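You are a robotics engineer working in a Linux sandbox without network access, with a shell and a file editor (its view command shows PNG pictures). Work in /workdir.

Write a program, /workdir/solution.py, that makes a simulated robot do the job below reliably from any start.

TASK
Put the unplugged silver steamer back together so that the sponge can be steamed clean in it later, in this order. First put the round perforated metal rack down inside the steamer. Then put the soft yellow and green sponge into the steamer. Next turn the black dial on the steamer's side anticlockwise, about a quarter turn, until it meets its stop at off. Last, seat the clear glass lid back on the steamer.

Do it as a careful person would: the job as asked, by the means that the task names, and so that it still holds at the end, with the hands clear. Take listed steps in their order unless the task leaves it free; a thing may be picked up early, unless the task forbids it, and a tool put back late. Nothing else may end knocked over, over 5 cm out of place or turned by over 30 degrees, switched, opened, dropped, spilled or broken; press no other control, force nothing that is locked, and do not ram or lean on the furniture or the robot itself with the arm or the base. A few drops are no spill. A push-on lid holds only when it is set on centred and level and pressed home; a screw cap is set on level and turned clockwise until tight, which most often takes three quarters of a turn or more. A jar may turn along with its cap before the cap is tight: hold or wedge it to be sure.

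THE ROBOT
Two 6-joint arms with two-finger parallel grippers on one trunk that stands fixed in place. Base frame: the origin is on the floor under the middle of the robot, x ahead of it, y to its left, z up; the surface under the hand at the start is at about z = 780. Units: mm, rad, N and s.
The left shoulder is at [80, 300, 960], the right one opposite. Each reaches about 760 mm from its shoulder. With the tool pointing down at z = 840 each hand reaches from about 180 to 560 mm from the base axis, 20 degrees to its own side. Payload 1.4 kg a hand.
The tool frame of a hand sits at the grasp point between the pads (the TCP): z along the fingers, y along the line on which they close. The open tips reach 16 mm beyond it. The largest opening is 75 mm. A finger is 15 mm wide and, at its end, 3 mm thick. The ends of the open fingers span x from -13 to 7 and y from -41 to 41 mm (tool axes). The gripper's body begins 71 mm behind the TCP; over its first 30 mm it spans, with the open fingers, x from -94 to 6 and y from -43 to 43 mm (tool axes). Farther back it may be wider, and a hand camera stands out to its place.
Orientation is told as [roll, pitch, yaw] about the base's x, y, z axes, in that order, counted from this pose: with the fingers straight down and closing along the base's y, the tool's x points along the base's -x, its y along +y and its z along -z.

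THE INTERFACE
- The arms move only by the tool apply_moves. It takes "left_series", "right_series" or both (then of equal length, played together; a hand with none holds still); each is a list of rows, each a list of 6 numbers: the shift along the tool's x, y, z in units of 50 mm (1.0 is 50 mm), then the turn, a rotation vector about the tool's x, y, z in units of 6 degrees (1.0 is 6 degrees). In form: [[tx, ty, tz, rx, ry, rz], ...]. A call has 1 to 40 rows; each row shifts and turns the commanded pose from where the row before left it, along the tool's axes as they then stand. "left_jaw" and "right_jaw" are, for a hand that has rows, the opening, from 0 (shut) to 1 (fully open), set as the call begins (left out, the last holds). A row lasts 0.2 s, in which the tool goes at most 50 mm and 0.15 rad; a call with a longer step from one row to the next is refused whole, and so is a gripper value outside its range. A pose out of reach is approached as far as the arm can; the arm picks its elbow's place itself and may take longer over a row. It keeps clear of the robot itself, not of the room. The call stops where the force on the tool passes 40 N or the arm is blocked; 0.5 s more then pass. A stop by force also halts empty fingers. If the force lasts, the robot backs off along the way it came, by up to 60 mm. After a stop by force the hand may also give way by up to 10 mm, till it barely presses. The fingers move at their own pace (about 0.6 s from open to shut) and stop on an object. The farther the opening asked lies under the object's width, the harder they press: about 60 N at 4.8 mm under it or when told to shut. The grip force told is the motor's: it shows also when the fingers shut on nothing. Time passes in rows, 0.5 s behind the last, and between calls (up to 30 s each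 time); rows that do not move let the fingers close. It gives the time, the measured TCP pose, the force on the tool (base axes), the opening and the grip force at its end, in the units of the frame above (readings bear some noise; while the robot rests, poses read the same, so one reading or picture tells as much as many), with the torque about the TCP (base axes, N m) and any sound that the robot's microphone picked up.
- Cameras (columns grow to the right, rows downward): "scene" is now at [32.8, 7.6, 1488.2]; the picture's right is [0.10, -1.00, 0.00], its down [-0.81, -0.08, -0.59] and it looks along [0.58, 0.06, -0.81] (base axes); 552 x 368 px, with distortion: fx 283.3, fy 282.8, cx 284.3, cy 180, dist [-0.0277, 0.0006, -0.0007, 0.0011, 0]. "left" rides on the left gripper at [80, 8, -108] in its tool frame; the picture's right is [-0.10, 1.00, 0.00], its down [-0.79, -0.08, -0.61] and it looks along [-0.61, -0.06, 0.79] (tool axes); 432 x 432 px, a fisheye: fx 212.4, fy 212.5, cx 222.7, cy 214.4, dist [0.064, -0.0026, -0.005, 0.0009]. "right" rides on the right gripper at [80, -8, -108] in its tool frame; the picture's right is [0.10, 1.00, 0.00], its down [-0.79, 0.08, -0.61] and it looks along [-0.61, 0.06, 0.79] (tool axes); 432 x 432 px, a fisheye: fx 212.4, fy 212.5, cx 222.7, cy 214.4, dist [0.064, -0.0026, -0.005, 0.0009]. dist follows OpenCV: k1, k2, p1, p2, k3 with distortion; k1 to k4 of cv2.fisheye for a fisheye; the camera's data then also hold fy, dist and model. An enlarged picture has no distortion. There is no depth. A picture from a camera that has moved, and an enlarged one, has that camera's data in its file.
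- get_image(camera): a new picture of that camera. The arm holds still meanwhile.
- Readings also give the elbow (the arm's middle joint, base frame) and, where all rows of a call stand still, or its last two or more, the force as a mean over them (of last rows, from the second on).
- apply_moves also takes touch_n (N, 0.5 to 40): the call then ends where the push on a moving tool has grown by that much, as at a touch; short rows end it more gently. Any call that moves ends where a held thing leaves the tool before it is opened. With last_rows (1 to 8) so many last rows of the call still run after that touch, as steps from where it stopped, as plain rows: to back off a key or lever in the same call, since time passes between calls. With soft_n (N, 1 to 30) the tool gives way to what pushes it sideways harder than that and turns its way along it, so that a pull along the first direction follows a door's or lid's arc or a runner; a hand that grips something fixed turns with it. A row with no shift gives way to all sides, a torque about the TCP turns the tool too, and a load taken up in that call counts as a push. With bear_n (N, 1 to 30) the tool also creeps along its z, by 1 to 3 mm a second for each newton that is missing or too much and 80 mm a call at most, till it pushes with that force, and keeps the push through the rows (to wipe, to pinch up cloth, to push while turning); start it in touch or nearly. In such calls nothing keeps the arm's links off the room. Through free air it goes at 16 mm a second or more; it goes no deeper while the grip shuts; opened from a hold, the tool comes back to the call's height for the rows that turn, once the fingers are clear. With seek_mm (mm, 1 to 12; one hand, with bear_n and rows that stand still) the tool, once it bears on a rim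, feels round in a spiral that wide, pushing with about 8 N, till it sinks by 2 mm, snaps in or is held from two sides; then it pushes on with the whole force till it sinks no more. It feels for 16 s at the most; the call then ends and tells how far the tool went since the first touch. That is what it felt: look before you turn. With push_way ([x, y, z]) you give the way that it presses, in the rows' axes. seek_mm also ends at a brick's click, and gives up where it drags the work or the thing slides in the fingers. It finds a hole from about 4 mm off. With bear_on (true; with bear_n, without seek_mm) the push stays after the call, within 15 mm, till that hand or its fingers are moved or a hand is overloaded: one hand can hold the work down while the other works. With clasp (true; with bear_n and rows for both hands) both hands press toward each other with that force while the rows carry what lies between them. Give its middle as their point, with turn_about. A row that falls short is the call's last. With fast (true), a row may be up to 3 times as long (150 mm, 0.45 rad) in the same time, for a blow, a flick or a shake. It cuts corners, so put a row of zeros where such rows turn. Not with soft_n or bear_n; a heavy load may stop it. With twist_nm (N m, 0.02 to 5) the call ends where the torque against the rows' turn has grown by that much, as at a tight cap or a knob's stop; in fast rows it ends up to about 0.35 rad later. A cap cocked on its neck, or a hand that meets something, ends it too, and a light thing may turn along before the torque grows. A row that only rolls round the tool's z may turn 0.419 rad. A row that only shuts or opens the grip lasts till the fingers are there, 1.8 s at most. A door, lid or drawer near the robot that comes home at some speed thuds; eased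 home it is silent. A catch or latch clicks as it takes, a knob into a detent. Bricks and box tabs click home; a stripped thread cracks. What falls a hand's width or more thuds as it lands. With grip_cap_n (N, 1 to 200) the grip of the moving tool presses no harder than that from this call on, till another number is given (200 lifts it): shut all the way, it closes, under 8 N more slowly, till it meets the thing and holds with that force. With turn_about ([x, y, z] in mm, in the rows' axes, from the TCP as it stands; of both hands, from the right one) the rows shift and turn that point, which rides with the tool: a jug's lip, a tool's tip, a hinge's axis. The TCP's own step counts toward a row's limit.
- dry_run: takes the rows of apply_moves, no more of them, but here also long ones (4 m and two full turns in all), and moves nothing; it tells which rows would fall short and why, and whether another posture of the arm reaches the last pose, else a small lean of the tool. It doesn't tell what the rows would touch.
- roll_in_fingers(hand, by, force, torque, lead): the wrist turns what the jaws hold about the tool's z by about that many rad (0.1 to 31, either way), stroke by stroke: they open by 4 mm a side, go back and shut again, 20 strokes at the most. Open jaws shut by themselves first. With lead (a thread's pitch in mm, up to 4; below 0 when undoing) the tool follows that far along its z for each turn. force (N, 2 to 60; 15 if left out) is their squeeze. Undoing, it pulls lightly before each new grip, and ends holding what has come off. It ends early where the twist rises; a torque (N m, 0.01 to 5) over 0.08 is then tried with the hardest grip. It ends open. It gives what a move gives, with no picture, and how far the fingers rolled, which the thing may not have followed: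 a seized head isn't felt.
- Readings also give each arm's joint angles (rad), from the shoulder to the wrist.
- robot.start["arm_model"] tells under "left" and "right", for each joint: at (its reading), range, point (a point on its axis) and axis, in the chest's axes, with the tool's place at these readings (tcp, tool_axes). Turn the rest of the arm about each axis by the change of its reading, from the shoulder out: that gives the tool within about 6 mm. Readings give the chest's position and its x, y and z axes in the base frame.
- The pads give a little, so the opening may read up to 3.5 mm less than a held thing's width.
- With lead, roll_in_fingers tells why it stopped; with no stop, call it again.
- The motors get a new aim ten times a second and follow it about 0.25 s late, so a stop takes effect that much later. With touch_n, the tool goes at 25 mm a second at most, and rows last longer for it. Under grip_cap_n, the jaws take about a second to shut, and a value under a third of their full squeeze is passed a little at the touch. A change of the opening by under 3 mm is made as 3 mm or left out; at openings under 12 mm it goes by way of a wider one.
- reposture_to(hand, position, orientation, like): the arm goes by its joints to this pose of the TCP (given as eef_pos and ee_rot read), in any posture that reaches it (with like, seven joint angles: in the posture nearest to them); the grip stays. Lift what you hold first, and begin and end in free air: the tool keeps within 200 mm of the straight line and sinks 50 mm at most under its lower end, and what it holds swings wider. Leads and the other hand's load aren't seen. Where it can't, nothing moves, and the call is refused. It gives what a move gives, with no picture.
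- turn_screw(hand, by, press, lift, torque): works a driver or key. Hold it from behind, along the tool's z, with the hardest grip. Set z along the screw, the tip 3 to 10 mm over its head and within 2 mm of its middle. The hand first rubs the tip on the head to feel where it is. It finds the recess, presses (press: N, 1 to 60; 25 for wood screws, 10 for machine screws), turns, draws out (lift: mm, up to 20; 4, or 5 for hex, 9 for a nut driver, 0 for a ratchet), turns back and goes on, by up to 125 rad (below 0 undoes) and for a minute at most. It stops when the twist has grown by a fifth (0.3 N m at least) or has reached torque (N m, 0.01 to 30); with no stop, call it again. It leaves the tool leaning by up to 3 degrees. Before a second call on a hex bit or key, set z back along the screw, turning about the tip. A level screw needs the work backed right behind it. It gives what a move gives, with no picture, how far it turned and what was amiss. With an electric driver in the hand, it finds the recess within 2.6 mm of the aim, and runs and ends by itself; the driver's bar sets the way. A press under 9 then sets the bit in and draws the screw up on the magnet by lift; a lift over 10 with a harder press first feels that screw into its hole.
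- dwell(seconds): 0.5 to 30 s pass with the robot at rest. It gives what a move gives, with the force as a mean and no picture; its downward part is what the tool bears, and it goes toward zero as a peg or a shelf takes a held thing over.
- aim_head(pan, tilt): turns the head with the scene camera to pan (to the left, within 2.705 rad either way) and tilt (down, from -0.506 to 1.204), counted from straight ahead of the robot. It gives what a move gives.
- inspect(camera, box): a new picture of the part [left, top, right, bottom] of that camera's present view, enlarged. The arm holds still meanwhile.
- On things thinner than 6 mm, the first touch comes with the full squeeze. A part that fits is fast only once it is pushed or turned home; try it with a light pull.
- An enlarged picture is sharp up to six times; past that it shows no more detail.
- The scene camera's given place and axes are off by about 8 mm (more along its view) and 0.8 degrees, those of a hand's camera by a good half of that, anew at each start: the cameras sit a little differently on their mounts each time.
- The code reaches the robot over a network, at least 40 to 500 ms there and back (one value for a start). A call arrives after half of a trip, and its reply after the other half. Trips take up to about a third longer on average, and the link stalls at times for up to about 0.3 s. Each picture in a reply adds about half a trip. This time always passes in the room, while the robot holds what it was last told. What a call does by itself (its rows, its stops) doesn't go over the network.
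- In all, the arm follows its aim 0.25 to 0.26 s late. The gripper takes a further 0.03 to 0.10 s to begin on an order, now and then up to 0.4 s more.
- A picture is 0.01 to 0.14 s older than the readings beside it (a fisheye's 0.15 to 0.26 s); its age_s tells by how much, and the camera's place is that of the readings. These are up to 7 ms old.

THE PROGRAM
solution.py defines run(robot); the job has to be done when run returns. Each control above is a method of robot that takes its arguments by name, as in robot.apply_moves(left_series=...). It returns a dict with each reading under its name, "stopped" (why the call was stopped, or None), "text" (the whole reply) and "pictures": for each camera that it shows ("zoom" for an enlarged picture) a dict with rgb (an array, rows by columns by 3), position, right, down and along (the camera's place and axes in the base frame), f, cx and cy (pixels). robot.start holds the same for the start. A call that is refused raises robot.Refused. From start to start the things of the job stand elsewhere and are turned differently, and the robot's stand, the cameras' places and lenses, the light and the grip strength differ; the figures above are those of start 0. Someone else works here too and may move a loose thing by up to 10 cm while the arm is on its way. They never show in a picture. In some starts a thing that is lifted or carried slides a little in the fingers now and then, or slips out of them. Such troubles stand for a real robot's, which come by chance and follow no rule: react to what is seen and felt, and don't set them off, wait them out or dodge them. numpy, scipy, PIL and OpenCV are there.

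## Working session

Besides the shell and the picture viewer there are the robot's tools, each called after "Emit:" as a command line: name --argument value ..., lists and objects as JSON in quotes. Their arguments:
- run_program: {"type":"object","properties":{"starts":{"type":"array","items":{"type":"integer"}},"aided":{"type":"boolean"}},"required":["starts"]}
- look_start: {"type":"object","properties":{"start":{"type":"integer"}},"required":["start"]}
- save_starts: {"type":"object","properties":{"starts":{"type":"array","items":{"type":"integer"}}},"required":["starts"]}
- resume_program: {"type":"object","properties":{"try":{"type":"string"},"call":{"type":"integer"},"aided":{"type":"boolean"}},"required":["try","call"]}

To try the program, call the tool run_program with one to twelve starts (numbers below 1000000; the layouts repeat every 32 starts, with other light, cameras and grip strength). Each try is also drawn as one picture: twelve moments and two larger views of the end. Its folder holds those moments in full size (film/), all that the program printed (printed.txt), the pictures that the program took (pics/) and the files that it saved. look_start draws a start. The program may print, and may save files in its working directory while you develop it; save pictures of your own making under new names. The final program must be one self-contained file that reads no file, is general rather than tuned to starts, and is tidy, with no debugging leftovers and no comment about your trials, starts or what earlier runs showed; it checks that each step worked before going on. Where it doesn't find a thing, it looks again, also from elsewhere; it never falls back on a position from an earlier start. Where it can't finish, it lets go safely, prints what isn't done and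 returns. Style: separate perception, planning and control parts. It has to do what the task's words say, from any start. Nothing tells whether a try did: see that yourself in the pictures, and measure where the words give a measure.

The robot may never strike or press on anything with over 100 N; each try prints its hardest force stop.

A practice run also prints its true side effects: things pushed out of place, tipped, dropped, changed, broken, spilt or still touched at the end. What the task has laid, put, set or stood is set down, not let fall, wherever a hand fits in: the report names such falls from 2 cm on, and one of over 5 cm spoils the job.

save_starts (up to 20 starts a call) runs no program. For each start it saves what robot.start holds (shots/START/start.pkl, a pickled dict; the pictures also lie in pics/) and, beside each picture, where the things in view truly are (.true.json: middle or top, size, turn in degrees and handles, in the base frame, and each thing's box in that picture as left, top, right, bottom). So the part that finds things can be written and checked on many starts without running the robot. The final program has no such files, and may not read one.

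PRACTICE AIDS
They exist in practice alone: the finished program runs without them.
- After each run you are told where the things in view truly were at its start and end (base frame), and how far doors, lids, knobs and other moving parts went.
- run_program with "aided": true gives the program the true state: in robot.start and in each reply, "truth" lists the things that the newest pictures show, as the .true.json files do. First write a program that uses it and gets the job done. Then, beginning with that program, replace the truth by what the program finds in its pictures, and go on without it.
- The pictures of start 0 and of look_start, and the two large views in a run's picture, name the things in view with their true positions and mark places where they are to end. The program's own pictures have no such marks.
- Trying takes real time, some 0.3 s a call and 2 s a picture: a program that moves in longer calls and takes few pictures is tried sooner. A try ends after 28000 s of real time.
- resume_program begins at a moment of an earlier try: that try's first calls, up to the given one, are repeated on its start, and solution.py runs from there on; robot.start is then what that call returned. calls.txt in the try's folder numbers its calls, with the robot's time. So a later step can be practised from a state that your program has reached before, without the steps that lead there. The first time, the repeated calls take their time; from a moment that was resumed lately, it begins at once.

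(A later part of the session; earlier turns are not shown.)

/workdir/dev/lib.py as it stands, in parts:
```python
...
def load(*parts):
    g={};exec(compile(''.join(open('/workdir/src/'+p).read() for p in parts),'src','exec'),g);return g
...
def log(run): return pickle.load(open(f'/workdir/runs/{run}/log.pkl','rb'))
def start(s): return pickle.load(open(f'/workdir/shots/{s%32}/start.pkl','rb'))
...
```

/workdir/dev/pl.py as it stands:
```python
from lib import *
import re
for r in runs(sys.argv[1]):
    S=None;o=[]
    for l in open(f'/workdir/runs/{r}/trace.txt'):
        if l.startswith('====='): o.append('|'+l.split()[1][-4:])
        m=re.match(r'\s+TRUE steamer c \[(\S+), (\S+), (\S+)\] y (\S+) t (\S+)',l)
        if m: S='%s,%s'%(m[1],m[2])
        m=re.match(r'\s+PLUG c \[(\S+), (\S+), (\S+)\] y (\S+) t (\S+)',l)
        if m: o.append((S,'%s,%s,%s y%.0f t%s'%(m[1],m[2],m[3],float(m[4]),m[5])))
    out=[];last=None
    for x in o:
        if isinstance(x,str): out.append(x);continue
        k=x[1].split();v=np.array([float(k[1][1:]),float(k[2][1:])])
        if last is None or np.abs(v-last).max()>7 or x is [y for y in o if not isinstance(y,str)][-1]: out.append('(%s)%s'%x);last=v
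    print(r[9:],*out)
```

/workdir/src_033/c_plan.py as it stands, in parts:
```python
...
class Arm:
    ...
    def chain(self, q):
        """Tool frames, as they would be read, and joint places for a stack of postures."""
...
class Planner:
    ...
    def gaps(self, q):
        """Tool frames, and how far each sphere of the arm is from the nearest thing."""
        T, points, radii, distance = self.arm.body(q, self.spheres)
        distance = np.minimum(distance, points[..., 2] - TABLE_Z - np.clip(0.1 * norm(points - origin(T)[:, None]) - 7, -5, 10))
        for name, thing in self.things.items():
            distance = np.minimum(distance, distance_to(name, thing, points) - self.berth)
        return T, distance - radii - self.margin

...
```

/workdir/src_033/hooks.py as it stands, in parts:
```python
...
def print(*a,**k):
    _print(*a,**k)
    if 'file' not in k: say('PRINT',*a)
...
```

Emit:
run_program --starts '[47,39,51,59,63,64,65,67,69,70,71,72]' --aided true

```text
start 47: the program ran to its end; ended at 656 s after 342 calls; force stops 0; side effects: none; picture: runs/034_start47/film.png
truly, at the start (base frame, mm): steaming rack middle [628.0, -262.0, 810.0], turned -33.0 degrees; food steamer middle [587.0, 40.0, 900.0], turned -72.0 degrees; sponge middle [406.0, -247.0, 796.0]; food steamer heat dial middle [478.0, 4.0, 832.0], turned to 120.0 degrees (shut 210.0, open 0.0); food steamer lid middle [411.0, 327.0, 811.0], turned -180.0 degrees; net mat middle [747.0, -542.0, 782.0], its own corners [[898.0, -680.0, 783.0], [901.0, -407.0, 781.0], [612.0, -389.0, 781.0], [593.0, -677.0, 782.0]], 100% lying open; food steamer plug middle [770.0, -80.0, 801.0], turned 90.0 degrees
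truly, at the end (base frame, mm): food steamer middle [594.0, 46.0, 900.0], turned -72.0 degrees; food steamer heat dial middle [484.0, 10.0, 832.0], turned to 210.0 degrees (shut 210.0, open 0.0); food steamer lid middle [596.0, 45.0, 1045.0], turned 131.0 degrees
truly, parts that move: food steamer heat dial turns from 210 (shut) to 0 (open) degrees: 120 at the start, 120 to 210 on the way, 210 at the end
put_rack: a move fell short: stopped in row 6 (right hand): the held thing left the tool; the commanded pose is now the measured one
put_lid: a move fell short: out of reach
put_lid: a move fell short: out of reach

start 39: the program ran to its end; ended at 375 s after 157 calls; force stops 0; side effects: none; picture: runs/034_start39/film.png
truly, at the start (base frame, mm): steaming rack middle [547.0, -332.0, 810.0], turned -7.0 degrees; food steamer middle [420.0, -73.0, 900.0], turned -8.0 degrees; sponge middle [352.0, -373.0, 796.0]; food steamer heat dial middle [405.0, -187.0, 832.0], turned to 120.0 degrees (shut 210.0, open 0.0); food steamer lid middle [405.0, 206.0, 811.0], turned -39.0 degrees; food steamer cord middle [624.0, -18.0, 789.0]
truly, at the end (base frame, mm): food steamer middle [420.0, -74.0, 900.0], turned -8.0 degrees; food steamer heat dial middle [405.0, -188.0, 832.0], turned to 209.9 degrees (shut 210.0, open 0.0); food steamer lid middle [419.0, -76.0, 1045.0], turned 4.0 degrees
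truly, parts that move: food steamer heat dial turns from 210 (shut) to 0 (open) degrees: 120 at the start, 118.4 to 210 on the way, 209.9 at the end

start 51: the program ran to its end; ended at 707 s after 328 calls; force stops 0; side effects: none; picture: runs/034_start51/film.png
truly, at the start (base frame, mm): steaming rack middle [645.0, -337.0, 810.0], turned 6.0 degrees; food steamer middle [589.0, -69.0, 900.0], turned -75.0 degrees; sponge middle [474.0, -373.0, 796.0]; food steamer heat dial middle [477.0, -98.0, 832.0], turned to 120.0 degrees (shut 210.0, open 0.0); food steamer lid middle [398.0, 248.0, 811.0], turned -142.0 degrees
truly, at the end (base frame, mm): food steamer middle [585.0, -75.0, 900.0], turned -79.0 degrees; food steamer heat dial middle [472.0, -97.0, 832.0], turned to 210.0 degrees (shut 210.0, open 0.0); food steamer lid middle [583.0, -75.0, 1045.0], turned 157.0 degrees
truly, parts that move: food steamer heat dial turns from 210 (shut) to 0 (open) degrees: 120 at the start, 116.5 to 210 on the way, 210 at the end
put_rack: a move fell short: stopped in row 4 (right hand): the held thing left the tool; the commanded pose is now the measured one
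put_rack: a move fell short: stopped in row 5 (left hand): the held thing left the tool; the commanded pose is now the measured one
put_rack: a move fell short: stopped in row 3 (right hand): the held thing left the tool; the commanded pose is now the measured one
put_lid: a move fell short: stopped in row 6 (left hand): the held thing left the tool; the commanded pose is now the measured one

start 59: the program ran to its end; ended at 612 s after 265 calls; force stops 0; side effects: none; picture: runs/034_start59/film.png
truly, at the start (base frame, mm): steaming rack middle [572.0, -214.0, 810.0], turned 21.0 degrees; food steamer middle [553.0, 50.0, 900.0], turned -90.0 degrees; sponge middle [354.0, -217.0, 796.0]; food steamer heat dial middle [438.0, 50.0, 832.0], turned to 120.0 degrees (shut 210.0, open 0.0); food steamer lid middle [479.0, 351.0, 811.0], turned -7.0 degrees; net mat middle [697.0, -492.0, 782.0], its own corners [[848.0, -630.0, 783.0], [851.0, -357.0, 781.0], [562.0, -339.0, 781.0], [543.0, -627.0, 782.0]], 100% lying open; food steamer plug middle [721.0, -30.0, 801.0], turned 89.0 degrees; raw flower cracker middle [828.0, 270.0, 786.0]; food steamer cord middle [765.0, 77.0, 793.0]; raw flower cracker middle [809.0, 178.0, 786.0]
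truly, at the end (base frame, mm): food steamer middle [558.0, 54.0, 900.0], turned -90.0 degrees; food steamer heat dial middle [443.0, 54.0, 832.0], turned to 209.6 degrees (shut 210.0, open 0.0); food steamer lid middle [557.0, 55.0, 1045.0], turned -72.0 degrees
truly, parts that move: food steamer heat dial turns from 210 (shut) to 0 (open) degrees: 120 at the start, 118.3 to 210 on the way, 209.6 at the end
turn_dial: a move fell short: out of reach

start 63: the program ran to its end; ended at 525 s after 236 calls; force stops 0; side effects: none; picture: runs/034_start63/film.png
truly, at the start (base frame, mm): steaming rack middle [615.0, -231.0, 810.0], turned 55.0 degrees; food steamer middle [565.0, 51.0, 900.0], turned -89.0 degrees; sponge middle [376.0, -314.0, 796.0]; food steamer heat dial middle [450.0, 50.0, 832.0], turned to 120.0 degrees (shut 210.0, open 0.0); food steamer lid middle [406.0, 343.0, 811.0], turned 12.0 degrees; net mat middle [747.0, -492.0, 782.0], its own corners [[898.0, -630.0, 783.0], [901.0, -357.0, 781.0], [612.0, -339.0, 781.0], [593.0, -627.0, 782.0]], 100% lying open
truly, at the end (base frame, mm): food steamer middle [570.0, 57.0, 900.0], turned -89.0 degrees; food steamer heat dial middle [455.0, 55.0, 832.0], turned to 210.0 degrees (shut 210.0, open 0.0); food steamer lid middle [569.0, 57.0, 1045.0], turned -44.0 degrees
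truly, parts that move: food steamer heat dial turns from 210 (shut) to 0 (open) degrees: 120 at the start, 117.2 to 210 on the way, 210 at the end

start 64: the program ran to its end; ended at 520 s after 228 calls; force stops 0; side effects: none; picture: runs/034_start64/film.png
truly, at the start (base frame, mm): steaming rack middle [671.0, -267.0, 810.0], turned -23.0 degrees; food steamer middle [607.0, 17.0, 900.0], turned -8.0 degrees; sponge middle [418.0, -193.0, 796.0]; food steamer heat dial middle [591.0, -97.0, 832.0], turned to 120.0 degrees (shut 210.0, open 0.0); food steamer lid middle [428.0, 296.0, 811.0], turned 19.0 degrees
truly, at the end (base frame, mm): food steamer middle [612.0, 17.0, 900.0], turned -6.0 degrees; food steamer heat dial middle [600.0, -97.0, 832.0], turned to 209.6 degrees (shut 210.0, open 0.0); food steamer lid middle [613.0, 18.0, 1045.0], turned -26.0 degrees
truly, parts that move: food steamer heat dial turns from 210 (shut) to 0 (open) degrees: 120 at the start, 120 to 210 on the way, 209.6 at the end

start 65: the program ran to its end; ended at 380 s after 169 calls; force stops 0; side effects: none; picture: runs/034_start65/film.png
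truly, at the start (base frame, mm): steaming rack middle [475.0, -319.0, 810.0], turned 173.0 degrees; food steamer middle [415.0, -40.0, 900.0], turned -8.0 degrees; sponge middle [307.0, -412.0, 796.0]; food steamer heat dial middle [399.0, -154.0, 832.0], turned to 120.0 degrees (shut 210.0, open 0.0); food steamer lid middle [475.0, 238.0, 811.0], turned 2.0 degrees; food steamer cord middle [617.0, -12.0, 788.0]; food steamer plug middle [723.0, -130.0, 801.0], turned 91.0 degrees; net mat middle [697.0, -592.0, 782.0], its own corners [[848.0, -730.0, 783.0], [851.0, -457.0, 781.0], [562.0, -439.0, 781.0], [543.0, -727.0, 782.0]], 100% lying open
truly, at the end (base frame, mm): food steamer middle [415.0, -40.0, 900.0], turned -8.0 degrees; food steamer heat dial middle [399.0, -154.0, 832.0], turned to 210.0 degrees (shut 210.0, open 0.0); food steamer lid middle [414.0, -41.0, 1045.0], turned 25.0 degrees
truly, parts that move: food steamer heat dial turns from 210 (shut) to 0 (open) degrees: 120 at the start, 119.3 to 210 on the way, 210 at the end

start 67: the program ran to its end; ended at 472 s after 179 calls; force stops 0; side effects: none; picture: runs/034_start67/film.png
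truly, at the start (base frame, mm): steaming rack middle [512.0, -278.0, 810.0], turned -6.0 degrees; food steamer middle [503.0, 0.0, 900.0], turned -90.0 degrees; sponge middle [310.0, -330.0, 796.0]; food steamer heat dial middle [388.0, 0.0, 832.0], turned to 120.0 degrees (shut 210.0, open 0.0); food steamer lid middle [479.0, 284.0, 811.0], turned -105.0 degrees; net mat middle [647.0, -542.0, 782.0], its own corners [[798.0, -680.0, 783.0], [801.0, -407.0, 781.0], [512.0, -389.0, 781.0], [493.0, -677.0, 782.0]], 100% lying open; raw flower cracker middle [778.0, 220.0, 786.0]; raw flower cracker middle [759.0, 128.0, 786.0]; food steamer cord middle [715.0, 27.0, 793.0]; net mat middle [713.0, -600.0, 784.0], its own corners [[866.0, -735.0, 783.0], [848.0, -448.0, 782.0], [574.0, -452.0, 782.0], [566.0, -738.0, 785.0]], 100% lying open
truly, at the end (base frame, mm): food steamer middle [502.0, 0.0, 900.0], turned -91.0 degrees; food steamer heat dial middle [386.0, 3.0, 832.0], turned to 210.0 degrees (shut 210.0, open 0.0); food steamer lid middle [500.0, 0.0, 1045.0], turned -150.0 degrees
truly, parts that move: food steamer heat dial turns from 210 (shut) to 0 (open) degrees: 120 at the start, 118 to 210 on the way, 210 at the end

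start 69: the program ran to its end; ended at 394 s after 177 calls; force stops 0; side effects: none; picture: runs/034_start69/film.png
truly, at the start (base frame, mm): steaming rack middle [626.0, -222.0, 810.0], turned -30.0 degrees; food steamer middle [489.0, 51.0, 900.0], turned -14.0 degrees; sponge middle [434.0, -249.0, 796.0]; food steamer heat dial middle [462.0, -61.0, 832.0], turned to 120.0 degrees (shut 210.0, open 0.0); food steamer lid middle [386.0, 353.0, 811.0], turned -156.0 degrees; food steamer cord middle [696.0, 100.0, 789.0]; net mat middle [747.0, -492.0, 782.0], its own corners [[898.0, -630.0, 783.0], [901.0, -357.0, 781.0], [612.0, -339.0, 781.0], [593.0, -627.0, 782.0]], 100% lying open
truly, at the end (base frame, mm): food steamer middle [489.0, 50.0, 900.0], turned -14.0 degrees; food steamer heat dial middle [461.0, -62.0, 832.0], turned to 210.0 degrees (shut 210.0, open 0.0); food steamer lid middle [488.0, 49.0, 1045.0], turned -108.0 degrees
truly, parts that move: food steamer heat dial turns from 210 (shut) to 0 (open) degrees: 120 at the start, 120 to 210 on the way, 210 at the end
put_lid: a move fell short: stopped in row 6 (left hand): the held thing left the tool; the commanded pose is now the measured one

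start 70: the program ran to its end; ended at 382 s after 153 calls; force stops 0; side effects: none; picture: runs/034_start70/film.png
truly, at the start (base frame, mm): steaming rack middle [502.0, -279.0, 810.0], turned 86.0 degrees; food steamer middle [492.0, -13.0, 900.0], turned -99.0 degrees; sponge middle [319.0, -213.0, 796.0]; food steamer heat dial middle [378.0, 5.0, 832.0], turned to 120.0 degrees (shut 210.0, open 0.0); food steamer lid middle [488.0, 299.0, 811.0], turned -85.0 degrees; net mat middle [697.0, -542.0, 782.0], its own corners [[848.0, -680.0, 783.0], [851.0, -407.0, 781.0], [562.0, -389.0, 781.0], [543.0, -677.0, 782.0]], 100% lying open; food steamer plug middle [720.0, -80.0, 801.0], turned 90.0 degrees; raw flower cracker middle [828.0, 220.0, 786.0]
truly, at the end (base frame, mm): food steamer middle [492.0, -13.0, 900.0], turned -99.0 degrees; food steamer heat dial middle [378.0, 5.0, 832.0], turned to 209.9 degrees (shut 210.0, open 0.0); food steamer lid middle [491.0, -14.0, 1045.0], turned -136.0 degrees
truly, parts that move: food steamer heat dial turns from 210 (shut) to 0 (open) degrees: 120 at the start, 116.6 to 210 on the way, 209.9 at the end

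start 71: the program ran to its end; ended at 376 s after 160 calls; force stops 0; side effects: none; picture: runs/034_start71/film.png
truly, at the start (base frame, mm): steaming rack middle [547.0, -332.0, 810.0], turned -7.0 degrees; food steamer middle [420.0, -73.0, 900.0], turned -8.0 degrees; sponge middle [352.0, -373.0, 796.0]; food steamer heat dial middle [405.0, -187.0, 832.0], turned to 120.0 degrees (shut 210.0, open 0.0); food steamer lid middle [405.0, 206.0, 811.0], turned -39.0 degrees; food steamer cord middle [624.0, -18.0, 789.0]
truly, at the end (base frame, mm): food steamer middle [420.0, -73.0, 900.0], turned -7.0 degrees; food steamer heat dial middle [405.0, -187.0, 832.0], turned to 209.9 degrees (shut 210.0, open 0.0); food steamer lid middle [420.0, -75.0, 1045.0], turned -108.0 degrees
truly, parts that move: food steamer heat dial turns from 210 (shut) to 0 (open) degrees: 120 at the start, 120 to 210 on the way, 209.9 at the end

start 72: the program ran to its end; ended at 385 s after 162 calls; force stops 0; side effects: none; picture: runs/034_start72/film.png
truly, at the start (base frame, mm): steaming rack middle [575.0, -337.0, 810.0], turned 82.0 degrees; food steamer middle [468.0, -57.0, 900.0], turned -91.0 degrees; sponge middle [418.0, -398.0, 796.0]; food steamer heat dial middle [353.0, -56.0, 832.0], turned to 120.0 degrees (shut 210.0, open 0.0); food steamer lid middle [408.0, 250.0, 811.0], turned 0.0 degrees; net mat middle [697.0, -592.0, 782.0], its own corners [[848.0, -730.0, 783.0], [851.0, -457.0, 781.0], [562.0, -439.0, 781.0], [543.0, -727.0, 782.0]], 100% lying open
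truly, at the end (base frame, mm): food steamer middle [469.0, -58.0, 900.0], turned -90.0 degrees; food steamer heat dial middle [354.0, -59.0, 832.0], turned to 210.0 degrees (shut 210.0, open 0.0); food steamer lid middle [468.0, -60.0, 1045.0], turned -61.0 degrees
truly, parts that move: food steamer heat dial turns from 210 (shut) to 0 (open) degrees: 120 at the start, 114.8 to 210 on the way, 210 at the end
```

```bash
cd /workdir/dev; python sm.py 034 12 | cut -c1-230; python pl.py 034
```

```text
39 pot [420 -73] moved 1 rack [0, -3, 865] t0.0 .59/52(53) .92/1(0) sponge [-12, -8, 911] t dial 209.9 lid [-1, -2, 1045] t0.0
47 pot [587  40] moved 9 rack [2, -2, 865] t0.0 .65/46(45) .95/2(0) sponge [-9, 3, 911] t dial 210.0 lid [2, -1, 1045] t0.0
        !! 33 stopped in row 6 (right hand): the held thing left the tool; the commanded pose is now the measured one
       put_rack: a move fell short: stopped in row 6 (right hand): the held thing left the 
        !! 256 None [('left hand out of reach, approached as far as the arm can', "row 1 (row 1: the arm can't take t
       put_lid: a move fell short: out of reach
        !! 298 None [('left hand out of reach, approached as far as the arm can', "row 1 (row 1: the arm can't take t
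       put_lid: a move fell short: out of reach
51 pot [589 -69] moved 7 rack [3, -1, 865] t0.0 .66/55(55) .92/2(0) sponge [-15, -7, 911] t dial 210.0 lid [-2, 0, 1045] t0.0
        !! 35 stopped in row 4 (right hand): the held thing left the tool; the commanded pose is now the measured one
       put_rack: a move fell short: stopped in row 4 (right hand): the held thing left the 
        !! 66 stopped in row 5 (left hand): the held thing left the tool; the commanded pose is now the measured one 
       put_rack: a move fell short: stopped in row 5 (left hand): the held thing left the t
        !! 100 stopped in row 3 (right hand): the held thing left the tool; the commanded pose is now the measured on
       put_rack: a move fell short: stopped in row 3 (right hand): the held thing left the 
        !! 286 stopped in row 6 (left hand): the held thing left the tool; the commanded pose is now the measured one
       put_lid: a move fell short: stopped in row 6 (left hand): the held thing left the to
59 pot [553  50] moved 6 rack [1, -3, 865] t0.0 .49/56(58) .78/45(46) .75/45(46) .90/2(0) sponge [-19, -13, 911] t dial 209.6 lid [-1, 1, 1045] t0.0
        !! 196 None [('right hand out of reach, approached as far as the arm can', "row 1 (row 1: the arm would meet 
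       turn_dial: a move fell short: out of reach
63 pot [565  51] moved 8 rack [1, -3, 865] t0.0 .49/45(45) .88/0(0) sponge [-16, -11, 911] t dial 210.0 lid [-1, 0, 1045] t0.0
64 pot [607  17] moved 5 rack [1, -1, 865] t0.0 .61/44(46) .92/2(0) sponge [-15, -11, 911] t dial 209.6 lid [1, 1, 1045] t0.0
65 pot [415 -40] moved 0 rack [2, -2, 865] t0.0 .62/45(45) .80/44(45) .96/0(0) sponge [-5, -20, 911] t dial 210.0 lid [-1, -1, 1045] t0.0
67 pot [503   0] moved 1 rack [0, -2, 865] t0.0 .51/55(57) .72/47(46) .80/46(46) .89/2(0) sponge [-20, -9, 911] t dial 210.0 lid [-2, 0, 1045] t0.0
69 pot [489  51] moved 1 rack [0, -3, 865] t0.0 .68/45(46) .92/1(0) sponge [-12, -16, 911] t dial 210.0 lid [-1, -1, 1045] t0.0
        !! 139 stopped in row 6 (left hand): the held thing left the tool; the commanded pose is now the measured one
       put_lid: a move fell short: stopped in row 6 (left hand): the held thing left the to
70 pot [492 -13] moved 0 rack [2, -1, 865] t0.0 .65/46(45) .92/2(0) sponge [-14, -10, 911] t dial 209.9 lid [-1, -1, 1045] t0.0
        !! 105 None [('the right wrist leant on something, up to 4 N', '')]
71 pot [420 -73] moved 0 rack [1, -1, 865] t0.0 .74/45(45) .68/45(45) .92/1(0) sponge [-18, 14, 911] t dial 209.9 lid [0, -2, 1045] t0.0
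72 pot [468 -57] moved 1 rack [1, -3, 865] t0.0 .62/46(45) .67/45(45) .91/2(0) sponge [-14, -8, 911] t dial 210.0 lid [-1, -2, 1045] t0.0
39 |pare |rack (420.0,-73.0)722.0,-130.0,801.0 y90 t5 |onge |amer |dial |_lid
47 |pare (587.0,40.0)770.0,-80.0,801.0 y90 t0 |rack (523.0,25.0)769.0,-80.0,801.0 y98 t0 |onge |amer |dial (595.0,47.0)772.0,-80.0,801.0 y95 t7 |_lid
51 |pare |rack (498.0,-14.0)768.0,-130.0,801.0 y114 t2 |onge |amer |dial |_lid
59 |pare (553.0,50.0)721.0,-30.0,801.0 y89 t3 |rack (493.0,9.0)720.0,-30.0,801.0 y95 t2 |onge |amer |dial |_lid
63 |pare |rack (565.0,51.0)770.0,-30.0,801.0 y90 t0 (483.0,3.0)765.0,-33.0,801.0 y112 t3 |onge |amer |dial |_lid
64 |pare |rack (607.0,17.0)821.0,-80.0,801.0 y90 t2 (577.0,11.0)821.0,-78.0,801.0 y102 t5 (554.0,5.0)821.0,-77.0,801.0 y111 t5 (533.0,0.0)822.0,-74.0,801.0 y119 t12 (512.0,-4.0)818.0,-69.0,801.0 y129 t12 |onge |amer |dial (612.0,18.0)814.0,-63.0,801.0 y87 t5 |_lid
65 |pare (415.0,-40.0)723.0,-130.0,801.0 y91 t7 |rack |onge |amer |dial |_lid
67 |pare |rack (503.0,0.0)671.0,-80.0,801.0 y89 t3 |onge |amer |dial |_lid
69 |pare |rack (489.0,51.0)773.0,-30.0,801.0 y90 t8 |onge |amer |dial |_lid
70 |pare (492.0,-13.0)720.0,-80.0,801.0 y90 t0 |rack |onge |amer |dial |_lid
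71 |pare |rack (420.0,-73.0)722.0,-130.0,801.0 y90 t5 |onge |amer |dial |_lid
72 |pare |rack (468.0,-57.0)720.0,-130.0,801.0 y90 t0 |onge |amer |dial |_lid
```

```bash
cd /workdir/runs; grep -B16 -A5 '!! 256' 034_start47/trace.txt | cut -c1-330 | grep -v PLUG; echo; grep -B6 -A3 '!! 298' 034_start47/trace.txt | cut -c1-330
```

```text
      TRUE dial c [484.0, 12.0, 833.0] n 210.0
      TRUE lid c [584.0, 48.0, 1064.0] y 134.0 t 19
  252 l slide_lid_home<seat_lid [ 586   47 1068][-26  32  -2] lag [16 -6 -7] 2.7 sag [0 0 0 0 0 0] F [-10   6   3] op 42.9
    253 fit held lid measure<slide_lid_home 0.31 [ 576.1   50.4 1013.3] yaw -59 tilt 2.5 high 144 off [-1. -2.  1.] [-0.  0.  0.]
      TRUE rack c [596.0, 44.0, 866.0] y 40.0 t 1
      TRUE steamer c [594.0, 45.0, 901.0] y -72.0 t 1
      TRUE sponge c [585.0, 48.0, 912.0]
      TRUE dial c [484.0, 10.0, 833.0] n 210.0
      TRUE lid c [586.0, 46.0, 1067.0] y 134.0 t 22
  254 l slide_lid_home<seat_lid [ 590   44 1071][-26  32  -2] lag [ 15  -6 -10] 2.4 sag [0 0 0 0 0 0] F [-4  3  4] op 42.9
    255 fit held lid measure<slide_lid_home 0.31 [ 580.3   47.5 1014. ] yaw -66 tilt 1.0 high 52 off [ 4. -3.  1.] [-1. -3. -7.]
      TRUE rack c [596.0, 44.0, 865.0] y 40.0 t 0
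      TRUE steamer c [594.0, 46.0, 900.0] y -72.0 t 0
      TRUE sponge c [585.0, 49.0, 911.0]
      TRUE dial c [484.0, 11.0, 832.0] n 210.0
      TRUE lid c [572.0, 50.0, 1051.0] y 134.0 t 5
   !! 256 None [('left hand out of reach, approached as far as the arm can', "row 1 (row 1: the arm can't take that pose from this posture; short by 0.0 mm and 0.07 rad)")]
  256 l jaw let_go<slide_lid_home [ 584   49 1067][-26  34  -3] op 69.9
PRINT put_lid: a move fell short: out of reach
  257 l leave<rest [ 582   49 1104][-25  30  -1] lag [-23  12  13] 0.3 sag [0 0 0 0 0 0] F [ 8 -3  4] op 69.9
  259 l go<rest [ 232  627 1008][63 60  1] lag [1 0 2] 0.6 sag [0 0 0 0 0 0] F [2 3 1] op 69.9
    261 fit lid measure<find 0.10 [669.  195.9 776.7] yaw -1 tilt 4.1 high 135 off [-3. -2. -3.] [ 4.  2. 29.]

      TRUE dial c [485.0, 11.0, 834.0] n 210.0
      TRUE lid c [582.0, 48.0, 1052.0] y 133.0 t 5
  297 l slide_lid_home<seat_lid [ 578   48 1073][-60  26  -2] lag [16 -2 -2] 3.6 sag [0 0 0 0 0 0] F [-13   4   0] op 42.6
      TRUE steamer c [594.0, 46.0, 900.0] y -72.0 t 0
      TRUE dial c [484.0, 10.0, 832.0] n 210.0
      TRUE lid c [579.0, 47.0, 1051.0] y 133.0 t 4
   !! 298 None [('left hand out of reach, approached as far as the arm can', "row 1 (row 1: the arm can't take that pose from this posture; short by 0.0 mm and 0.052 rad)")]
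  298 l jaw let_go<slide_lid_home [ 576   47 1075][-60  25  -2] op 69.6
PRINT put_lid: a move fell short: out of reach
      TRUE lid c [587.0, 61.0, 1050.0] y 129.0 t 3
```

```bash
cd /workdir/runs; grep -B14 -A8 '!! 196' 034_start59/trace.txt | cut -c1-400 | grep -v PLUG; echo; grep -B12 -A6 '!! 105' 034_start70/trace.txt | cut -c1-200
```

```text
    183 fit steamer measure<find 0.70 [ 560.1   50.7 1020.1] yaw 180 tilt 0.6 high 82 off [2. 3. 0.] [ -0.  -1. 180.]
===== turn_dial
    185 fit steamer measure<find 0.71 [ 560.    50.7 1020.2] yaw 180 tilt 0.6 high 84 off [2. 3. 0.] [ -0.  -1. 180.]
    plan_dial 11
    plan_dial 9
  186 r go<read_dial [389  48 893][ 3 41 14] lag [ 1 -2 -1] 0.4 sag [0 0 0 0 0 0] F [-3 -6  0] op 27.4
    dial_turn 0.65 turn -4
    plan_dial 9
  189 r go<twist [387  52 871][ 3 11 89] lag [ 0  1 -2] 0.3 sag [0 0 0 0 0 0] F [0 0 2] op 27.4
    192 fit dial sight<twist 0.53 [433.5  59.5 840. ] yaw -91 tilt 90.3 high -1 off [-12.   8.   8.] [ 5. -0. -1.]
    plan_dial 12
  193 r twist<turn_dial [402  52 841][ 9 11 90] lag [ 1  2 -7] 3.2 sag [0 0 0 0 0 0] F [-1  0  3] op 27.4
  194 r settle<twist [402  52 841][ 9 11 90] lag [ 1  2 -7] 3.2 sag [-1  2  0 -2 -2  0] F [-1  1  2] op 27.4
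  195 r settle<twist [402  52 841][ 9 11 90] lag [ 1  2 -7] 3.2 sag [-1  4  0 -4 -5  1] F [-2  0  2] op 27.4
   !! 196 None [('right hand out of reach, approached as far as the arm can', "row 1 (row 1: the arm would meet the robot's body; short by 3.0 mm and 0.017 rad)")]
  196 r settle<twist [402  52 841][ 9 11 90] lag [-1  1  0] 0.2 sag [0 0 0 0 0 0] F [-1  0  2] op 27.4
PRINT turn_dial: a move fell short: out of reach
  197 r leave<rest [400  45 858][ 3 12 86] lag [-1  1  5] 0.6 sag [0 0 0 0 0 0] F [ 2 -1 -3] op 27.4
  199 r go<rest [ 234 -627 1010][-62  60   0] lag [0 0 0] 0.2 sag [0 0 0 0 0 0] F [ 2 -4  1] op 27.4
    201 fit steamer measure<find 0.70 [ 560.    50.7 1020.3] yaw 180 tilt 0.6 high 84 off [2. 3. 0.] [ -0.  -1. 180.]
    plan_dial 11
    plan_dial 9
  202 r go<read_dial [388  47 892][ 2 41 14] lag [1 0 0] 0.1 sag [0 0 0 0 0 0] F [-1 -4  0] op 27.4

  95 r go<rest [ 234 -627 1010][-62  60   0] lag [0 0 0] 0.3 sag [0 0 0 0 0 0] F [ 1  0 -1] op 0.0
===== return_steamer
===== turn_dial
    97 fit steamer measure<find 0.70 [ 482.3   -9.4 1020.9] yaw 172 tilt 0.6 high 81 off [2. 3. 1.] [  1.   0. -98.]
    plan_dial 21
    plan_dial 21
  98 r go<read_dial [331  41 890][-28  44 -46] lag [ 0 -2 -3] 1.1 sag [0 0 0 0 0 0] F [-2 -5  1] op 27.0
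    dial_turn 0.66 turn -4
    plan_dial 21
  101 r go<twist [324  18 872][-20  20 -91] lag [ 2  0 -1] 0.5 sag [0 0 0 0 0 0] F [-1  1  2] op 27.0
    104 fit dial sight<twist 0.61 [380.8  -4.5 829.1] yaw -100 tilt 89.2 high -10 off [ 12. -12.  -3.] [ 4.  0. -2.]
    plan_dial 16
   !! 105 None [('the right wrist leant on something, up to 4 N', '')]
  105 r twist<turn_dial [334  15 833][-16   9 -91] lag [-2  1  1] 0.8 sag [0 0 0 0 0 0] F [1 1 1] op 27.0
    107 fit dial sight<twist 0.53 [369.5  14.1 828.4] yaw -98 tilt 88.8 high -8 off [ 1.  7. -4.] [-0.  1.  0.]
    plan_dial 16
  108 r twist<turn_dial [338  11 835][-15   9 -91] lag [-1  3  0] 0.5 sag [0 0 0 0 0 0] F [0 2 0] op 27.0
  109 r settle<twist [338  13 835][-14   9 -91] lag [-1  1  0] 0.3 sag [0 0 0 0 0 0] F [ 2 -1  0] op 27.0
  110 r twist<turn_dial [350  10 834][-13   8 -91] lag [3 1 0] 0.6 sag [0 0 0 0 0 0] F [-2 -4  4] op 27.0
```

```bash
cd /workdir/runs; awk '/===== put_lid/{n++} n>=1' 034_start47/trace.txt | grep -vE 'PLUG|TRUE (dial|rack|sponge)|measure<find ' | sed -E 's/<seat_lid//; s/<lower_lid//; s/<grasp_lid//' | cut -c1-135 | sed -n '1,200p' | awk '/l go<rest/{c++} c<3' | tail -n +14
```

```text
      TRUE lid c [537.0, 76.0, 1153.0] y 131.0 t 2
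  230 l go [ 542   77 1170][-24  30   0] lag [ 1 -4  3] 1.7 sag [ 0 -1 -2 -3  1  0] F [ -6   3 -10] op 43.2
      TRUE lid c [537.0, 72.0, 1155.0] y 130.0 t 3
  232 l settle [ 542   73 1172][-25  29   1] lag [1 0 1] 0.7 sag [ 0 -1 -2 -4  1  0] F [-4  3 -9] op 43.2
    233 fit held lid measure<weigh 0.49 [ 529.7   76.5 1121. ] yaw -50 tilt 2.6 high 31 off [-8.  2.  4.] [ 1. -3.  5.]
      TRUE lid c [588.0, 47.0, 1089.0] y 130.0 t 1
  234 l bring_to [ 587   52 1111][-25  31  -1] lag [ 2 -1  2] 0.8 sag [ 0 -1 -2 -4  1  0] F [-6  2 -7] op 43.2
    235 fit held lid measure<weigh 0.54 [ 578.3   51.3 1056.3] yaw -50 tilt 0.6 high 107 off [-2. -2.  0.] [ 0.  0. -1.]
      TRUE lid c [592.0, 47.0, 1057.0] y 134.0 t 2
  236 l bring_to [ 590   50 1082][-25  32  -2] lag [1 1 6] 0.9 sag [ 0 -1 -2 -4  1  0] F [ 6 -2  0] op 42.6
      TRUE lid c [594.0, 48.0, 1061.0] y 134.0 t 1
  237 l settle [ 591   51 1086][-25  32  -2] lag [-1  0  2] 0.5 sag [ 0 -1 -2 -4  0  0] F [ -6   2 -10] op 42.6
    238 fit held lid measure<weigh 0.49 [ 582.5   51.6 1028.9] yaw -47 tilt 1.8 high 172 off [-2. -0. -2.] [-0.  1.  3.]
      TRUE lid c [595.0, 48.0, 1054.0] y 134.0 t 1
  239 l bring_to [ 590   51 1077][-25  31  -1] lag [0 0 4] 0.8 sag [ 0 -1 -2 -4  0  0] F [ 7 -3 -1] op 42.6
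      TRUE lid c [595.0, 48.0, 1055.0] y 134.0 t 1
  240 l settle [ 590   50 1078][-25  31  -1] lag [0 0 3] 0.4 sag [ 0 -2 -2 -5  0  0] F [ 4 -1 -3] op 42.6
      TRUE lid c [596.0, 48.0, 1059.0] y 134.0 t 1
  241 l settle [ 590   49 1082][-25  30  -1] lag [ 0  1 -1] 0.4 sag [ 0 -2 -2 -5  0  0] F [-4  2 -8] op 42.6
      TRUE lid c [595.0, 48.0, 1046.0] y 134.0 t 0
  242 l bring_to [ 590   51 1069][-25  30  -1] lag [-1  0 -2] 0.3 sag [ 0 -2 -2 -5  0  0] F [ 7 -4 -2] op 42.6
      TRUE lid c [595.0, 48.0, 1045.0] y 134.0 t 0
  243 l lower_lid [ 590   50 1066][-26  30  -1] lag [ 0  0 -5] 0.7 sag [0 0 0 0 0 0] F [ 4 -2  2] op 42.6
      TRUE lid c [581.0, 51.0, 1061.0] y 134.0 t 16
  244 l jaw grip [ 583   52 1066][-26  31  -2] op 42.9
    245 fit held lid measure<slide_lid_home 0.28 [ 580.5   52.3 1007.9] yaw -60 tilt 2.1 high 157 off [-7.  1. -6.] [  1.   2. -12.]
      TRUE lid c [582.0, 51.0, 1061.0] y 134.0 t 16
  246 l slide_lid_home [ 584   52 1066][-26  32  -2] lag [ 9 -3 -5] 1.6 sag [0 0 0 0 0 0] F [-11   5  -2] op 42.9
    247 fit held lid measure<slide_lid_home 0.30 [ 579.4   52.5 1009.7] yaw -60 tilt 1.8 high 143 off [-1.  0.  2.] [ 0. -0.  0.]
      TRUE lid c [582.0, 50.0, 1062.0] y 134.0 t 17
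  248 l slide_lid_home [ 584   51 1066][-26  32  -2] lag [13 -4 -5] 2.1 sag [0 0 0 0 0 0] F [-11   6   0] op 42.9
    249 fit held lid measure<slide_lid_home 0.30 [ 578.5   52.7 1011.1] yaw -61 tilt 2.0 high 132 off [-1.  0.  1.] [ 0. -0. -1.]
      TRUE lid c [582.0, 50.0, 1062.0] y 133.0 t 17
  250 l slide_lid_home [ 584   49 1067][-26  33  -2] lag [15 -5 -6] 2.9 sag [0 0 0 0 0 0] F [-17   9  -2] op 42.9
      TRUE lid c [583.0, 50.0, 1063.0] y 133.0 t 17
    251 fit held lid measure<slide_lid_home 0.30 [ 577.    52.3 1012.5] yaw -59 tilt 2.2 high 139 off [-1. -0.  1.] [0. 0. 2.]
      TRUE steamer c [595.0, 46.0, 901.0] y -73.0 t 0
      TRUE lid c [584.0, 48.0, 1064.0] y 134.0 t 19
  252 l slide_lid_home [ 586   47 1068][-26  32  -2] lag [16 -6 -7] 2.7 sag [0 0 0 0 0 0] F [-10   6   3] op 42.9
    253 fit held lid measure<slide_lid_home 0.31 [ 576.1   50.4 1013.3] yaw -59 tilt 2.5 high 144 off [-1. -2.  1.] [-0.  0.  0.]
      TRUE steamer c [594.0, 45.0, 901.0] y -72.0 t 1
      TRUE lid c [586.0, 46.0, 1067.0] y 134.0 t 22
  254 l slide_lid_home [ 590   44 1071][-26  32  -2] lag [ 15  -6 -10] 2.4 sag [0 0 0 0 0 0] F [-4  3  4] op 42.9
    255 fit held lid measure<slide_lid_home 0.31 [ 580.3   47.5 1014. ] yaw -66 tilt 1.0 high 52 off [ 4. -3.  1.] [-1. -3. -7.]
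      TRUE steamer c [594.0, 46.0, 900.0] y -72.0 t 0
      TRUE lid c [572.0, 50.0, 1051.0] y 134.0 t 5
   !! 256 None [('left hand out of reach, approached as far as the arm can', "row 1 (row 1: the arm can't take that pose from this post
  256 l jaw let_go<slide_lid_home [ 584   49 1067][-26  34  -3] op 69.9
PRINT put_lid: a move fell short: out of reach
  257 l leave<rest [ 582   49 1104][-25  30  -1] lag [-23  12  13] 0.3 sag [0 0 0 0 0 0] F [ 8 -3  4] op 69.9
  259 l go<rest [ 232  627 1008][63 60  1] lag [1 0 2] 0.6 sag [0 0 0 0 0 0] F [2 3 1] op 69.9
    276 fit lid measure<find_lid_on_steamer 0.59 [ 560.6   54.4 1018. ] yaw -135 tilt 4.7 high 167 off [-27.   3.   5.] [ 2.  4. 27.]
  277 l go [ 540   91 1114][-56  25   0] lag [0 0 0] 0.3 sag [0 0 0 0 0 0] F [-4  2 -3] op 69.9
    279 fit knob sight 0.55 [ 563.9   51.  1010.5] yaw -49 tilt 7.6 high -173 off [ 3. -3. -8.] [-1.  3.  6.]
  280 l grasp_lid [ 545   83 1100][-57  25   0] lag [0 1 0] 0.1 sag [0 0 0 0 0 0] F [-5  2 -3] op 69.9
    281 fit knob sight 0.46 [ 560.3   57.1 1019.4] yaw -67 tilt 5.4 high 173 off [-0.  3.  1.] [ -1.   1. -11.]
  282 l grasp_lid [ 565   50 1072][-58  25   0] lag [ 2  0 -1] 0.1 sag [0 0 0 0 0 0] F [-5  2 -2] op 69.9
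      TRUE lid c [574.0, 51.0, 1051.0] y 134.0 t 4
  283 l jaw grip [ 568   49 1072][-58  25   0] op 42.9
    284 fit held lid measure<slide_lid_home 0.57 [ 562.3   55.4 1018.4] yaw -136 tilt 4.6 high 166 off [2. 1. 0.] [ 0. -0. -1.]
      TRUE lid c [575.0, 51.0, 1051.0] y 134.0 t 4
  285 l slide_lid_home [ 569   48 1072][-58  25   0] lag [ 2  0 -1] 0.2 sag [0 0 0 0 0 0] F [-6  2  0] op 42.9
    286 fit held lid measure<slide_lid_home 0.60 [ 562.8   55.1 1018.4] yaw -136 tilt 4.6 high 166 off [ 1. -0.  0.] [-0. -0. -0.]
      TRUE lid c [578.0, 49.0, 1051.0] y 133.0 t 4
  287 l slide_lid_home [ 572   47 1072][-58  25   0] lag [ 3  0 -1] 0.2 sag [0 0 0 0 0 0] F [-8  3  1] op 42.6
    288 fit held lid measure<slide_lid_home 0.58 [ 565.6   53.4 1018.9] yaw -136 tilt 3.9 high 169 off [ 3. -2.  0.] [-0. -1. -1.]
      TRUE lid c [578.0, 48.0, 1051.0] y 133.0 t 4
  289 l slide_lid_home [ 573   47 1072][-58  25   0] lag [ 6  0 -1] 0.8 sag [0 0 0 0 0 0] F [-9  3  1] op 42.6
    290 fit held lid measure<slide_lid_home 0.58 [ 566.2   51.9 1018.8] yaw -136 tilt 4.0 high 171 off [ 1. -2. -0.] [-0.  0.  1.]
      TRUE lid c [579.0, 48.0, 1051.0] y 133.0 t 4
  291 l slide_lid_home [ 574   48 1072][-58  25  -1] lag [ 9 -1 -1] 1.6 sag [0 0 0 0 0 0] F [-11   4   0] op 42.6
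    292 fit held lid measure<slide_lid_home 0.57 [ 566.3   51.9 1018.8] yaw -136 tilt 4.3 high 175 off [0. 0. 0.] [-0.  0. -0.]
  293 l slide_lid_home [ 575   48 1073][-59  25  -2] lag [11 -2 -1] 2.3 sag [0 0 0 0 0 0] F [2 1 6] op 42.6
    294 fit held lid measure<slide_lid_home 0.58 [ 566.6   51.8 1019.2] yaw -136 tilt 4.7 high 176 off [ 0. -0.  0.] [-0.  0.  0.]
      TRUE lid c [579.0, 48.0, 1052.0] y 133.0 t 4
  295 l slide_lid_home [ 575   48 1072][-59  25  -2] lag [14 -2 -1] 2.9 sag [0 0 0 0 0 0] F [-11   3   0] op 42.6
      TRUE lid c [579.0, 48.0, 1052.0] y 133.0 t 5
    296 fit held lid measure<slide_lid_home 0.56 [ 566.5   51.9 1019.6] yaw -137 tilt 4.8 high 178 off [-0.  0.  0.] [-0.  0. -1.]
      TRUE steamer c [595.0, 46.0, 901.0] y -72.0 t 1
      TRUE lid c [582.0, 48.0, 1052.0] y 133.0 t 5
  297 l slide_lid_home [ 578   48 1073][-60  26  -2] lag [16 -2 -2] 3.6 sag [0 0 0 0 0 0] F [-13   4   0] op 42.6
      TRUE steamer c [594.0, 46.0, 900.0] y -72.0 t 0
      TRUE lid c [579.0, 47.0, 1051.0] y 133.0 t 4
   !! 298 None [('left hand out of reach, approached as far as the arm can', "row 1 (row 1: the arm can't take that pose from this post
  298 l jaw let_go<slide_lid_home [ 576   47 1075][-60  25  -2] op 69.6
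PRINT put_lid: a move fell short: out of reach
      TRUE lid c [587.0, 61.0, 1050.0] y 129.0 t 3
  299 l leave<rest [ 583   91 1111][-57  24   0] lag [-21   1  10] 0.8 sag [0 0 0 0 0 0] F [ 0 -1 -2] op 69.6
  301 l go<rest [ 233  626 1009][62 60  0] lag [1 1 1] 0.3 sag [0 0 0 0 0 0] F [2 2 1] op 69.6
    318 fit lid measure<find_lid_on_steamer 0.62 [ 577.5   66.2 1017.1] yaw -140 tilt 2.8 high 122 off [-10.  15.   4.] [ 3.  1. 22.]
  319 l go [ 556  102 1116][-57  25   1] lag [-2  0 -2] 0.6 sag [0 0 0 0 0 0] F [-7  2 -4] op 69.6
    321 fit knob sight 0.57 [ 580.2   64.6 1008.9] yaw -42 tilt 5.3 high 155 off [ 3. -2. -8.] [ 1.  3. 15.]
  322 l grasp_lid [ 558   95 1101][-57  24   0] lag [ 1  0 -2] 0.4 sag [0 0 0 0 0 0] F [-4  2 -1] op 69.6
  323 l settle [ 558   94 1100][-57  24   0] lag [ 0  0 -1] 0.1 sag [0 0 0 0 0 0] F [-2  1 -1] op 69.6
    324 fit knob sight 0.51 [ 577.1   65.8 1018.5] yaw -48 tilt 2.5 high -170 off [-0. -0.  1.] [-2.  1.  9.]
  325 l grasp_lid [ 580   61 1069][-58  25   0] lag [1 0 1] 0.4 sag [0 0 0 0 0 0] F [-6  1 -3] op 69.6
      TRUE lid c [588.0, 61.0, 1050.0] y 129.0 t 3
  326 l jaw grip [ 583   60 1070][-57  25   1] op 43.2
    327 fit held lid measure<slide_lid_home 0.59 [ 576.5   66.6 1017.9] yaw -141 tilt 3.1 high 129 off [-1.  0.  1.] [ 0.  1. -1.]
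      TRUE lid c [590.0, 61.0, 1051.0] y 129.0 t 3
  328 l slide_lid_home [ 585   59 1071][-57  25   1] lag [-1 -1  0] 0.9 sag [0 0 0 0 0 0] F [-12   4   0] op 43.2
    329 fit held lid measure<slide_lid_home 0.57 [ 578.3   66.7 1018.9] yaw -142 tilt 3.2 high 117 off [2. 0. 1.] [ 0. -1. -0.]
      TRUE lid c [593.0, 61.0, 1051.0] y 130.0 t 3
  330 l slide_lid_home [ 588   59 1071][-57  25   1] lag [-3 -5 -1] 1.2 sag [0 0 0 0 0 0] F [-8  4  0] op 43.2
    331 fit held lid measure<slide_lid_home 0.55 [ 581.8   66.9 1018.9] yaw -142 tilt 3.1 high 111 off [ 4.  0. -0.] [ 0. -0. -0.]
      TRUE lid c [594.0, 55.0, 1050.0] y 130.0 t 3
  332 l slide_lid_home [ 589   52 1070][-57  25   1] lag [-2 -2  1] 0.8 sag [0 0 0 0 0 0] F [-6  3 -1] op 43.2
    333 fit held lid measure<slide_lid_home 0.58 [ 583.7   60.3 1017.7] yaw -140 tilt 2.3 high 102 off [ 2. -7. -1.] [-1. -1.  2.]
      TRUE lid c [594.0, 50.0, 1049.0] y 130.0 t 2
  334 l slide_lid_home [ 589   48 1069][-57  25   1] lag [-2 -2  2] 0.7 sag [0 0 0 0 0 0] F [-7  2  0] op 42.9
    335 fit held lid measure<slide_lid_home 0.56 [ 584.3   55.2 1016.6] yaw -140 tilt 1.5 high 106 off [ 1. -5. -1.] [-1. -0. -1.]
      TRUE lid c [596.0, 45.0, 1045.0] y 131.0 t 0
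  336 l slide_lid_home [ 591   44 1065][-57  25   0] lag [-2 -2  5] 0.7 sag [0 0 0 0 0 0] F [ 8 -1  5] op 43.2
    337 fit held lid measure<slide_lid_home 0.56 [ 586.5   48.8 1012.5] yaw -138 tilt 0.4 high -153 off [ 2. -6. -4.] [-2. -0.  2.]
  338 l jaw let_go<slide_lid_home [ 591   44 1065][-57  25   0] op 69.9
  339 l leave<slide_lid_home [ 561   88 1112][-58  25   0] lag [-2  0  9] 0.9 sag [0 0 0 0 0 0] F [-1 -1 -3] op 69.9
```

```bash
cd /workdir/dev; cat lib.py; grep -l 'leant' ../runs/0[23]*/trace.txt | while read f; do echo $f $(grep -h 'leant' $f | sed -E 's/.*!! ([0-9]+).*the (.* leant)[^0-9]*([0-9]+) N.*/\1:\2:\3N/' | tr '\n' ' ' | cut -c1-200); done
```

```text
import sys,pickle,json,glob,os,numpy as np,cv2
def load(*parts):
    g={};exec(compile(''.join(open('/workdir/src/'+p).read() for p in parts),'src','exec'),g);return g
def pic(run,n):
    f=[f for f in glob.glob(f'/workdir/runs/{run}/pics/{n:03d}_*.png')][0]
    c=json.load(open(f[:-4]+'.json'));c['rgb']=cv2.imread(f)[...,::-1].copy();return c
def log(run): return pickle.load(open(f'/workdir/runs/{run}/log.pkl','rb'))
def start(s): return pickle.load(open(f'/workdir/shots/{s%32}/start.pkl','rb'))
def runs(p): return sorted((os.path.basename(r) for r in glob.glob(f'/workdir/runs/{p}_start*')),key=lambda r:int(r.split('start')[1]))
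def sheet(ims,cols,size,out='/workdir/dev/v.png'):
    o=[]
    for t,i in ims:
        k=size/max(i.shape[:2]);i=cv2.resize(np.ascontiguousarray(i),None,fx=k,fy=k,interpolation=cv2.INTER_AREA if k<1 else cv2.INTER_CUBIC);cv2.putText(i,t,(3,12),0,.42,(255,255,0));o.append(i)
    H=max(i.shape[0] for i in o);W=max(i.shape[1] for i in o);S=np.zeros((H*((len(o)+cols-1)//cols),W*cols,3),'uint8')
    for k,i in enumerate(o): S[H*(k//cols):H*(k//cols)+i.shape[0],W*(k%cols):W*(k%cols)+i.shape[1]]=i
    cv2.imwrite(out,S[...,::-1])
def gam(i,g=.7): return (255*(i/255)**g).astype('uint8')
np.set_printoptions(precision=1,suppress=True,linewidth=200)
def pics(run,*tags):
    fs=[f for f in sorted(glob.glob(f'/workdir/runs/{run}/pics/*.png')) if not os.path.basename(f).startswith('000_')]
    out=[]
    for e,f in zip(log(run),fs):
        if tags and e['tag'] not in tags: continue
        c=json.load(open(f[:-4]+'.json'));c['rgb']=cv2.imread(f)[...,::-1].copy();out.append((e,c))
    return out
def draw(view,T,outline,col=(255,255,0),im=None,k=2):
    if im is None: im=cv2.resize(gam(np.array(view.data['rgb'])),None,fx=k,fy=k,interpolation=cv2.INTER_CUBIC)
    P=outline[:,0]@T[:3,:3].T+T[:3,3]
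    for u,v in view.project(P):
        if abs(u)<3000 and abs(v)<3000: cv2.circle(im,(int((u+.5)*k-.5),int((v+.5)*k-.5)),1,col,-1)
    return im
def truth(s,name):
    t={}
    for c in('left','right','scene'):
        for x in json.load(open(f'/workdir/shots/{s%32}/pics/000_{c}.true.json'))['things']: t[x['name']]=x
    return t[{'rack':'steaming rack','steamer':'food steamer','sponge':'sponge','dial':'food steamer heat dial','lid':'food steamer lid'}[name]]
../runs/030_start66/trace.txt 170:right forearm leant:18N 171:right forearm leant:30N 172:right forearm leant:35N 173:right forearm leant:11N 175:right forearm leant:5N 185:right forearm leant:21N 186:right forearm leant:30N 187:r
../runs/031_start39/trace.txt 116:right forearm leant:11N 117:right forearm leant:11N 118:right forearm leant:16N 121:right forearm leant:16N 122:right forearm leant:14N 123:right forearm leant:17N 124:right forearm leant:16N 125:
../runs/034_start70/trace.txt 105:right wrist leant:4N
```

```bash
cd /workdir/dev; cat > w1.py <<'E'
from lib import *
g=load('a_base.py','b_see.py','b_things.py','c_plan.py','c_steps.py')
for r,n in (('034_start70',107),('034_start70',104),('034_start59',192)):
    e=[e for e in log(r) if e['n']==n][0];R=e['readings']
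    arm=g['Arm'](start(int(r.split('start')[1])),'right');q=np.array(R['right_joint angles'])[arm.JOINTS]
    T,J=arm.chain(q[None]);print(r,n,np.degrees(q),T[0,:3,3],R['right_eef_pos']);print(J[0].round())
    P=g['Planner'](arm,e['things'],27,None,'dial');T,gaps=P.gaps(q[None]);print(gaps[0,-8:].round(),gaps[0,:-8].min())
E
python w1.py; python sv.py 034_start70 '#101,#103,#106' 3 500 2>&1 | tail -1; ls ../runs/034_start70/film | head -20
```

```text
034_start70 107 [ 69.9  52.1 100.3  10.2 169.3 -15.5] [346.9   2.2 831.2] [347.1, 2.1, 831.2]
[[  60. -300.  919.]
 [  67. -281.  960.]
 [ 138.  -86. 1122.]
 [ 196.   71.  933.]
 [ 216.  127.  874.]
 [ 237.   82.  856.]]
[  6.   0.   4.  27.  59.  95. 132. 170.] 0.8520995094637556
034_start70 104 [ 72.3  51.2  82.2  54.1 160.2   6.7] [324.1  18.8 872.1] [324.0, 18.5, 872.2]
[[  60. -300.  919.]
 [  66. -281.  960.]
 [ 129.  -85. 1125.]
 [ 195.  124. 1000.]
 [ 204.  152.  922.]
 [ 223.  103.  915.]]
[ -2.  23.  58.  77. 100. 124. 148. 173.] -0.8174316590118167
034_start59 192 [ 61.   38.5 134.5 -62.  146.6 107.2] [386.8  51.5 870.9] [387.2, 51.6, 871.4]
[[  60. -300.  919.]
 [  70. -282.  960.]
 [ 149. -139. 1166.]
 [ 193.  -60.  931.]
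 [ 233.   12.  941.]
 [ 261.    2.  897.]]
[ 32.  16.   0.  33.  75. 121. 167. 214.] 23.56593368592162
2
00_0s.png
01_23s.png
02_33s.png
03_64s.png
04_85s.png
05_139s.png
06_164s.png
07_213s.png
08_265s.png
09_319s.png
10_351s.png
11_382s.png
```

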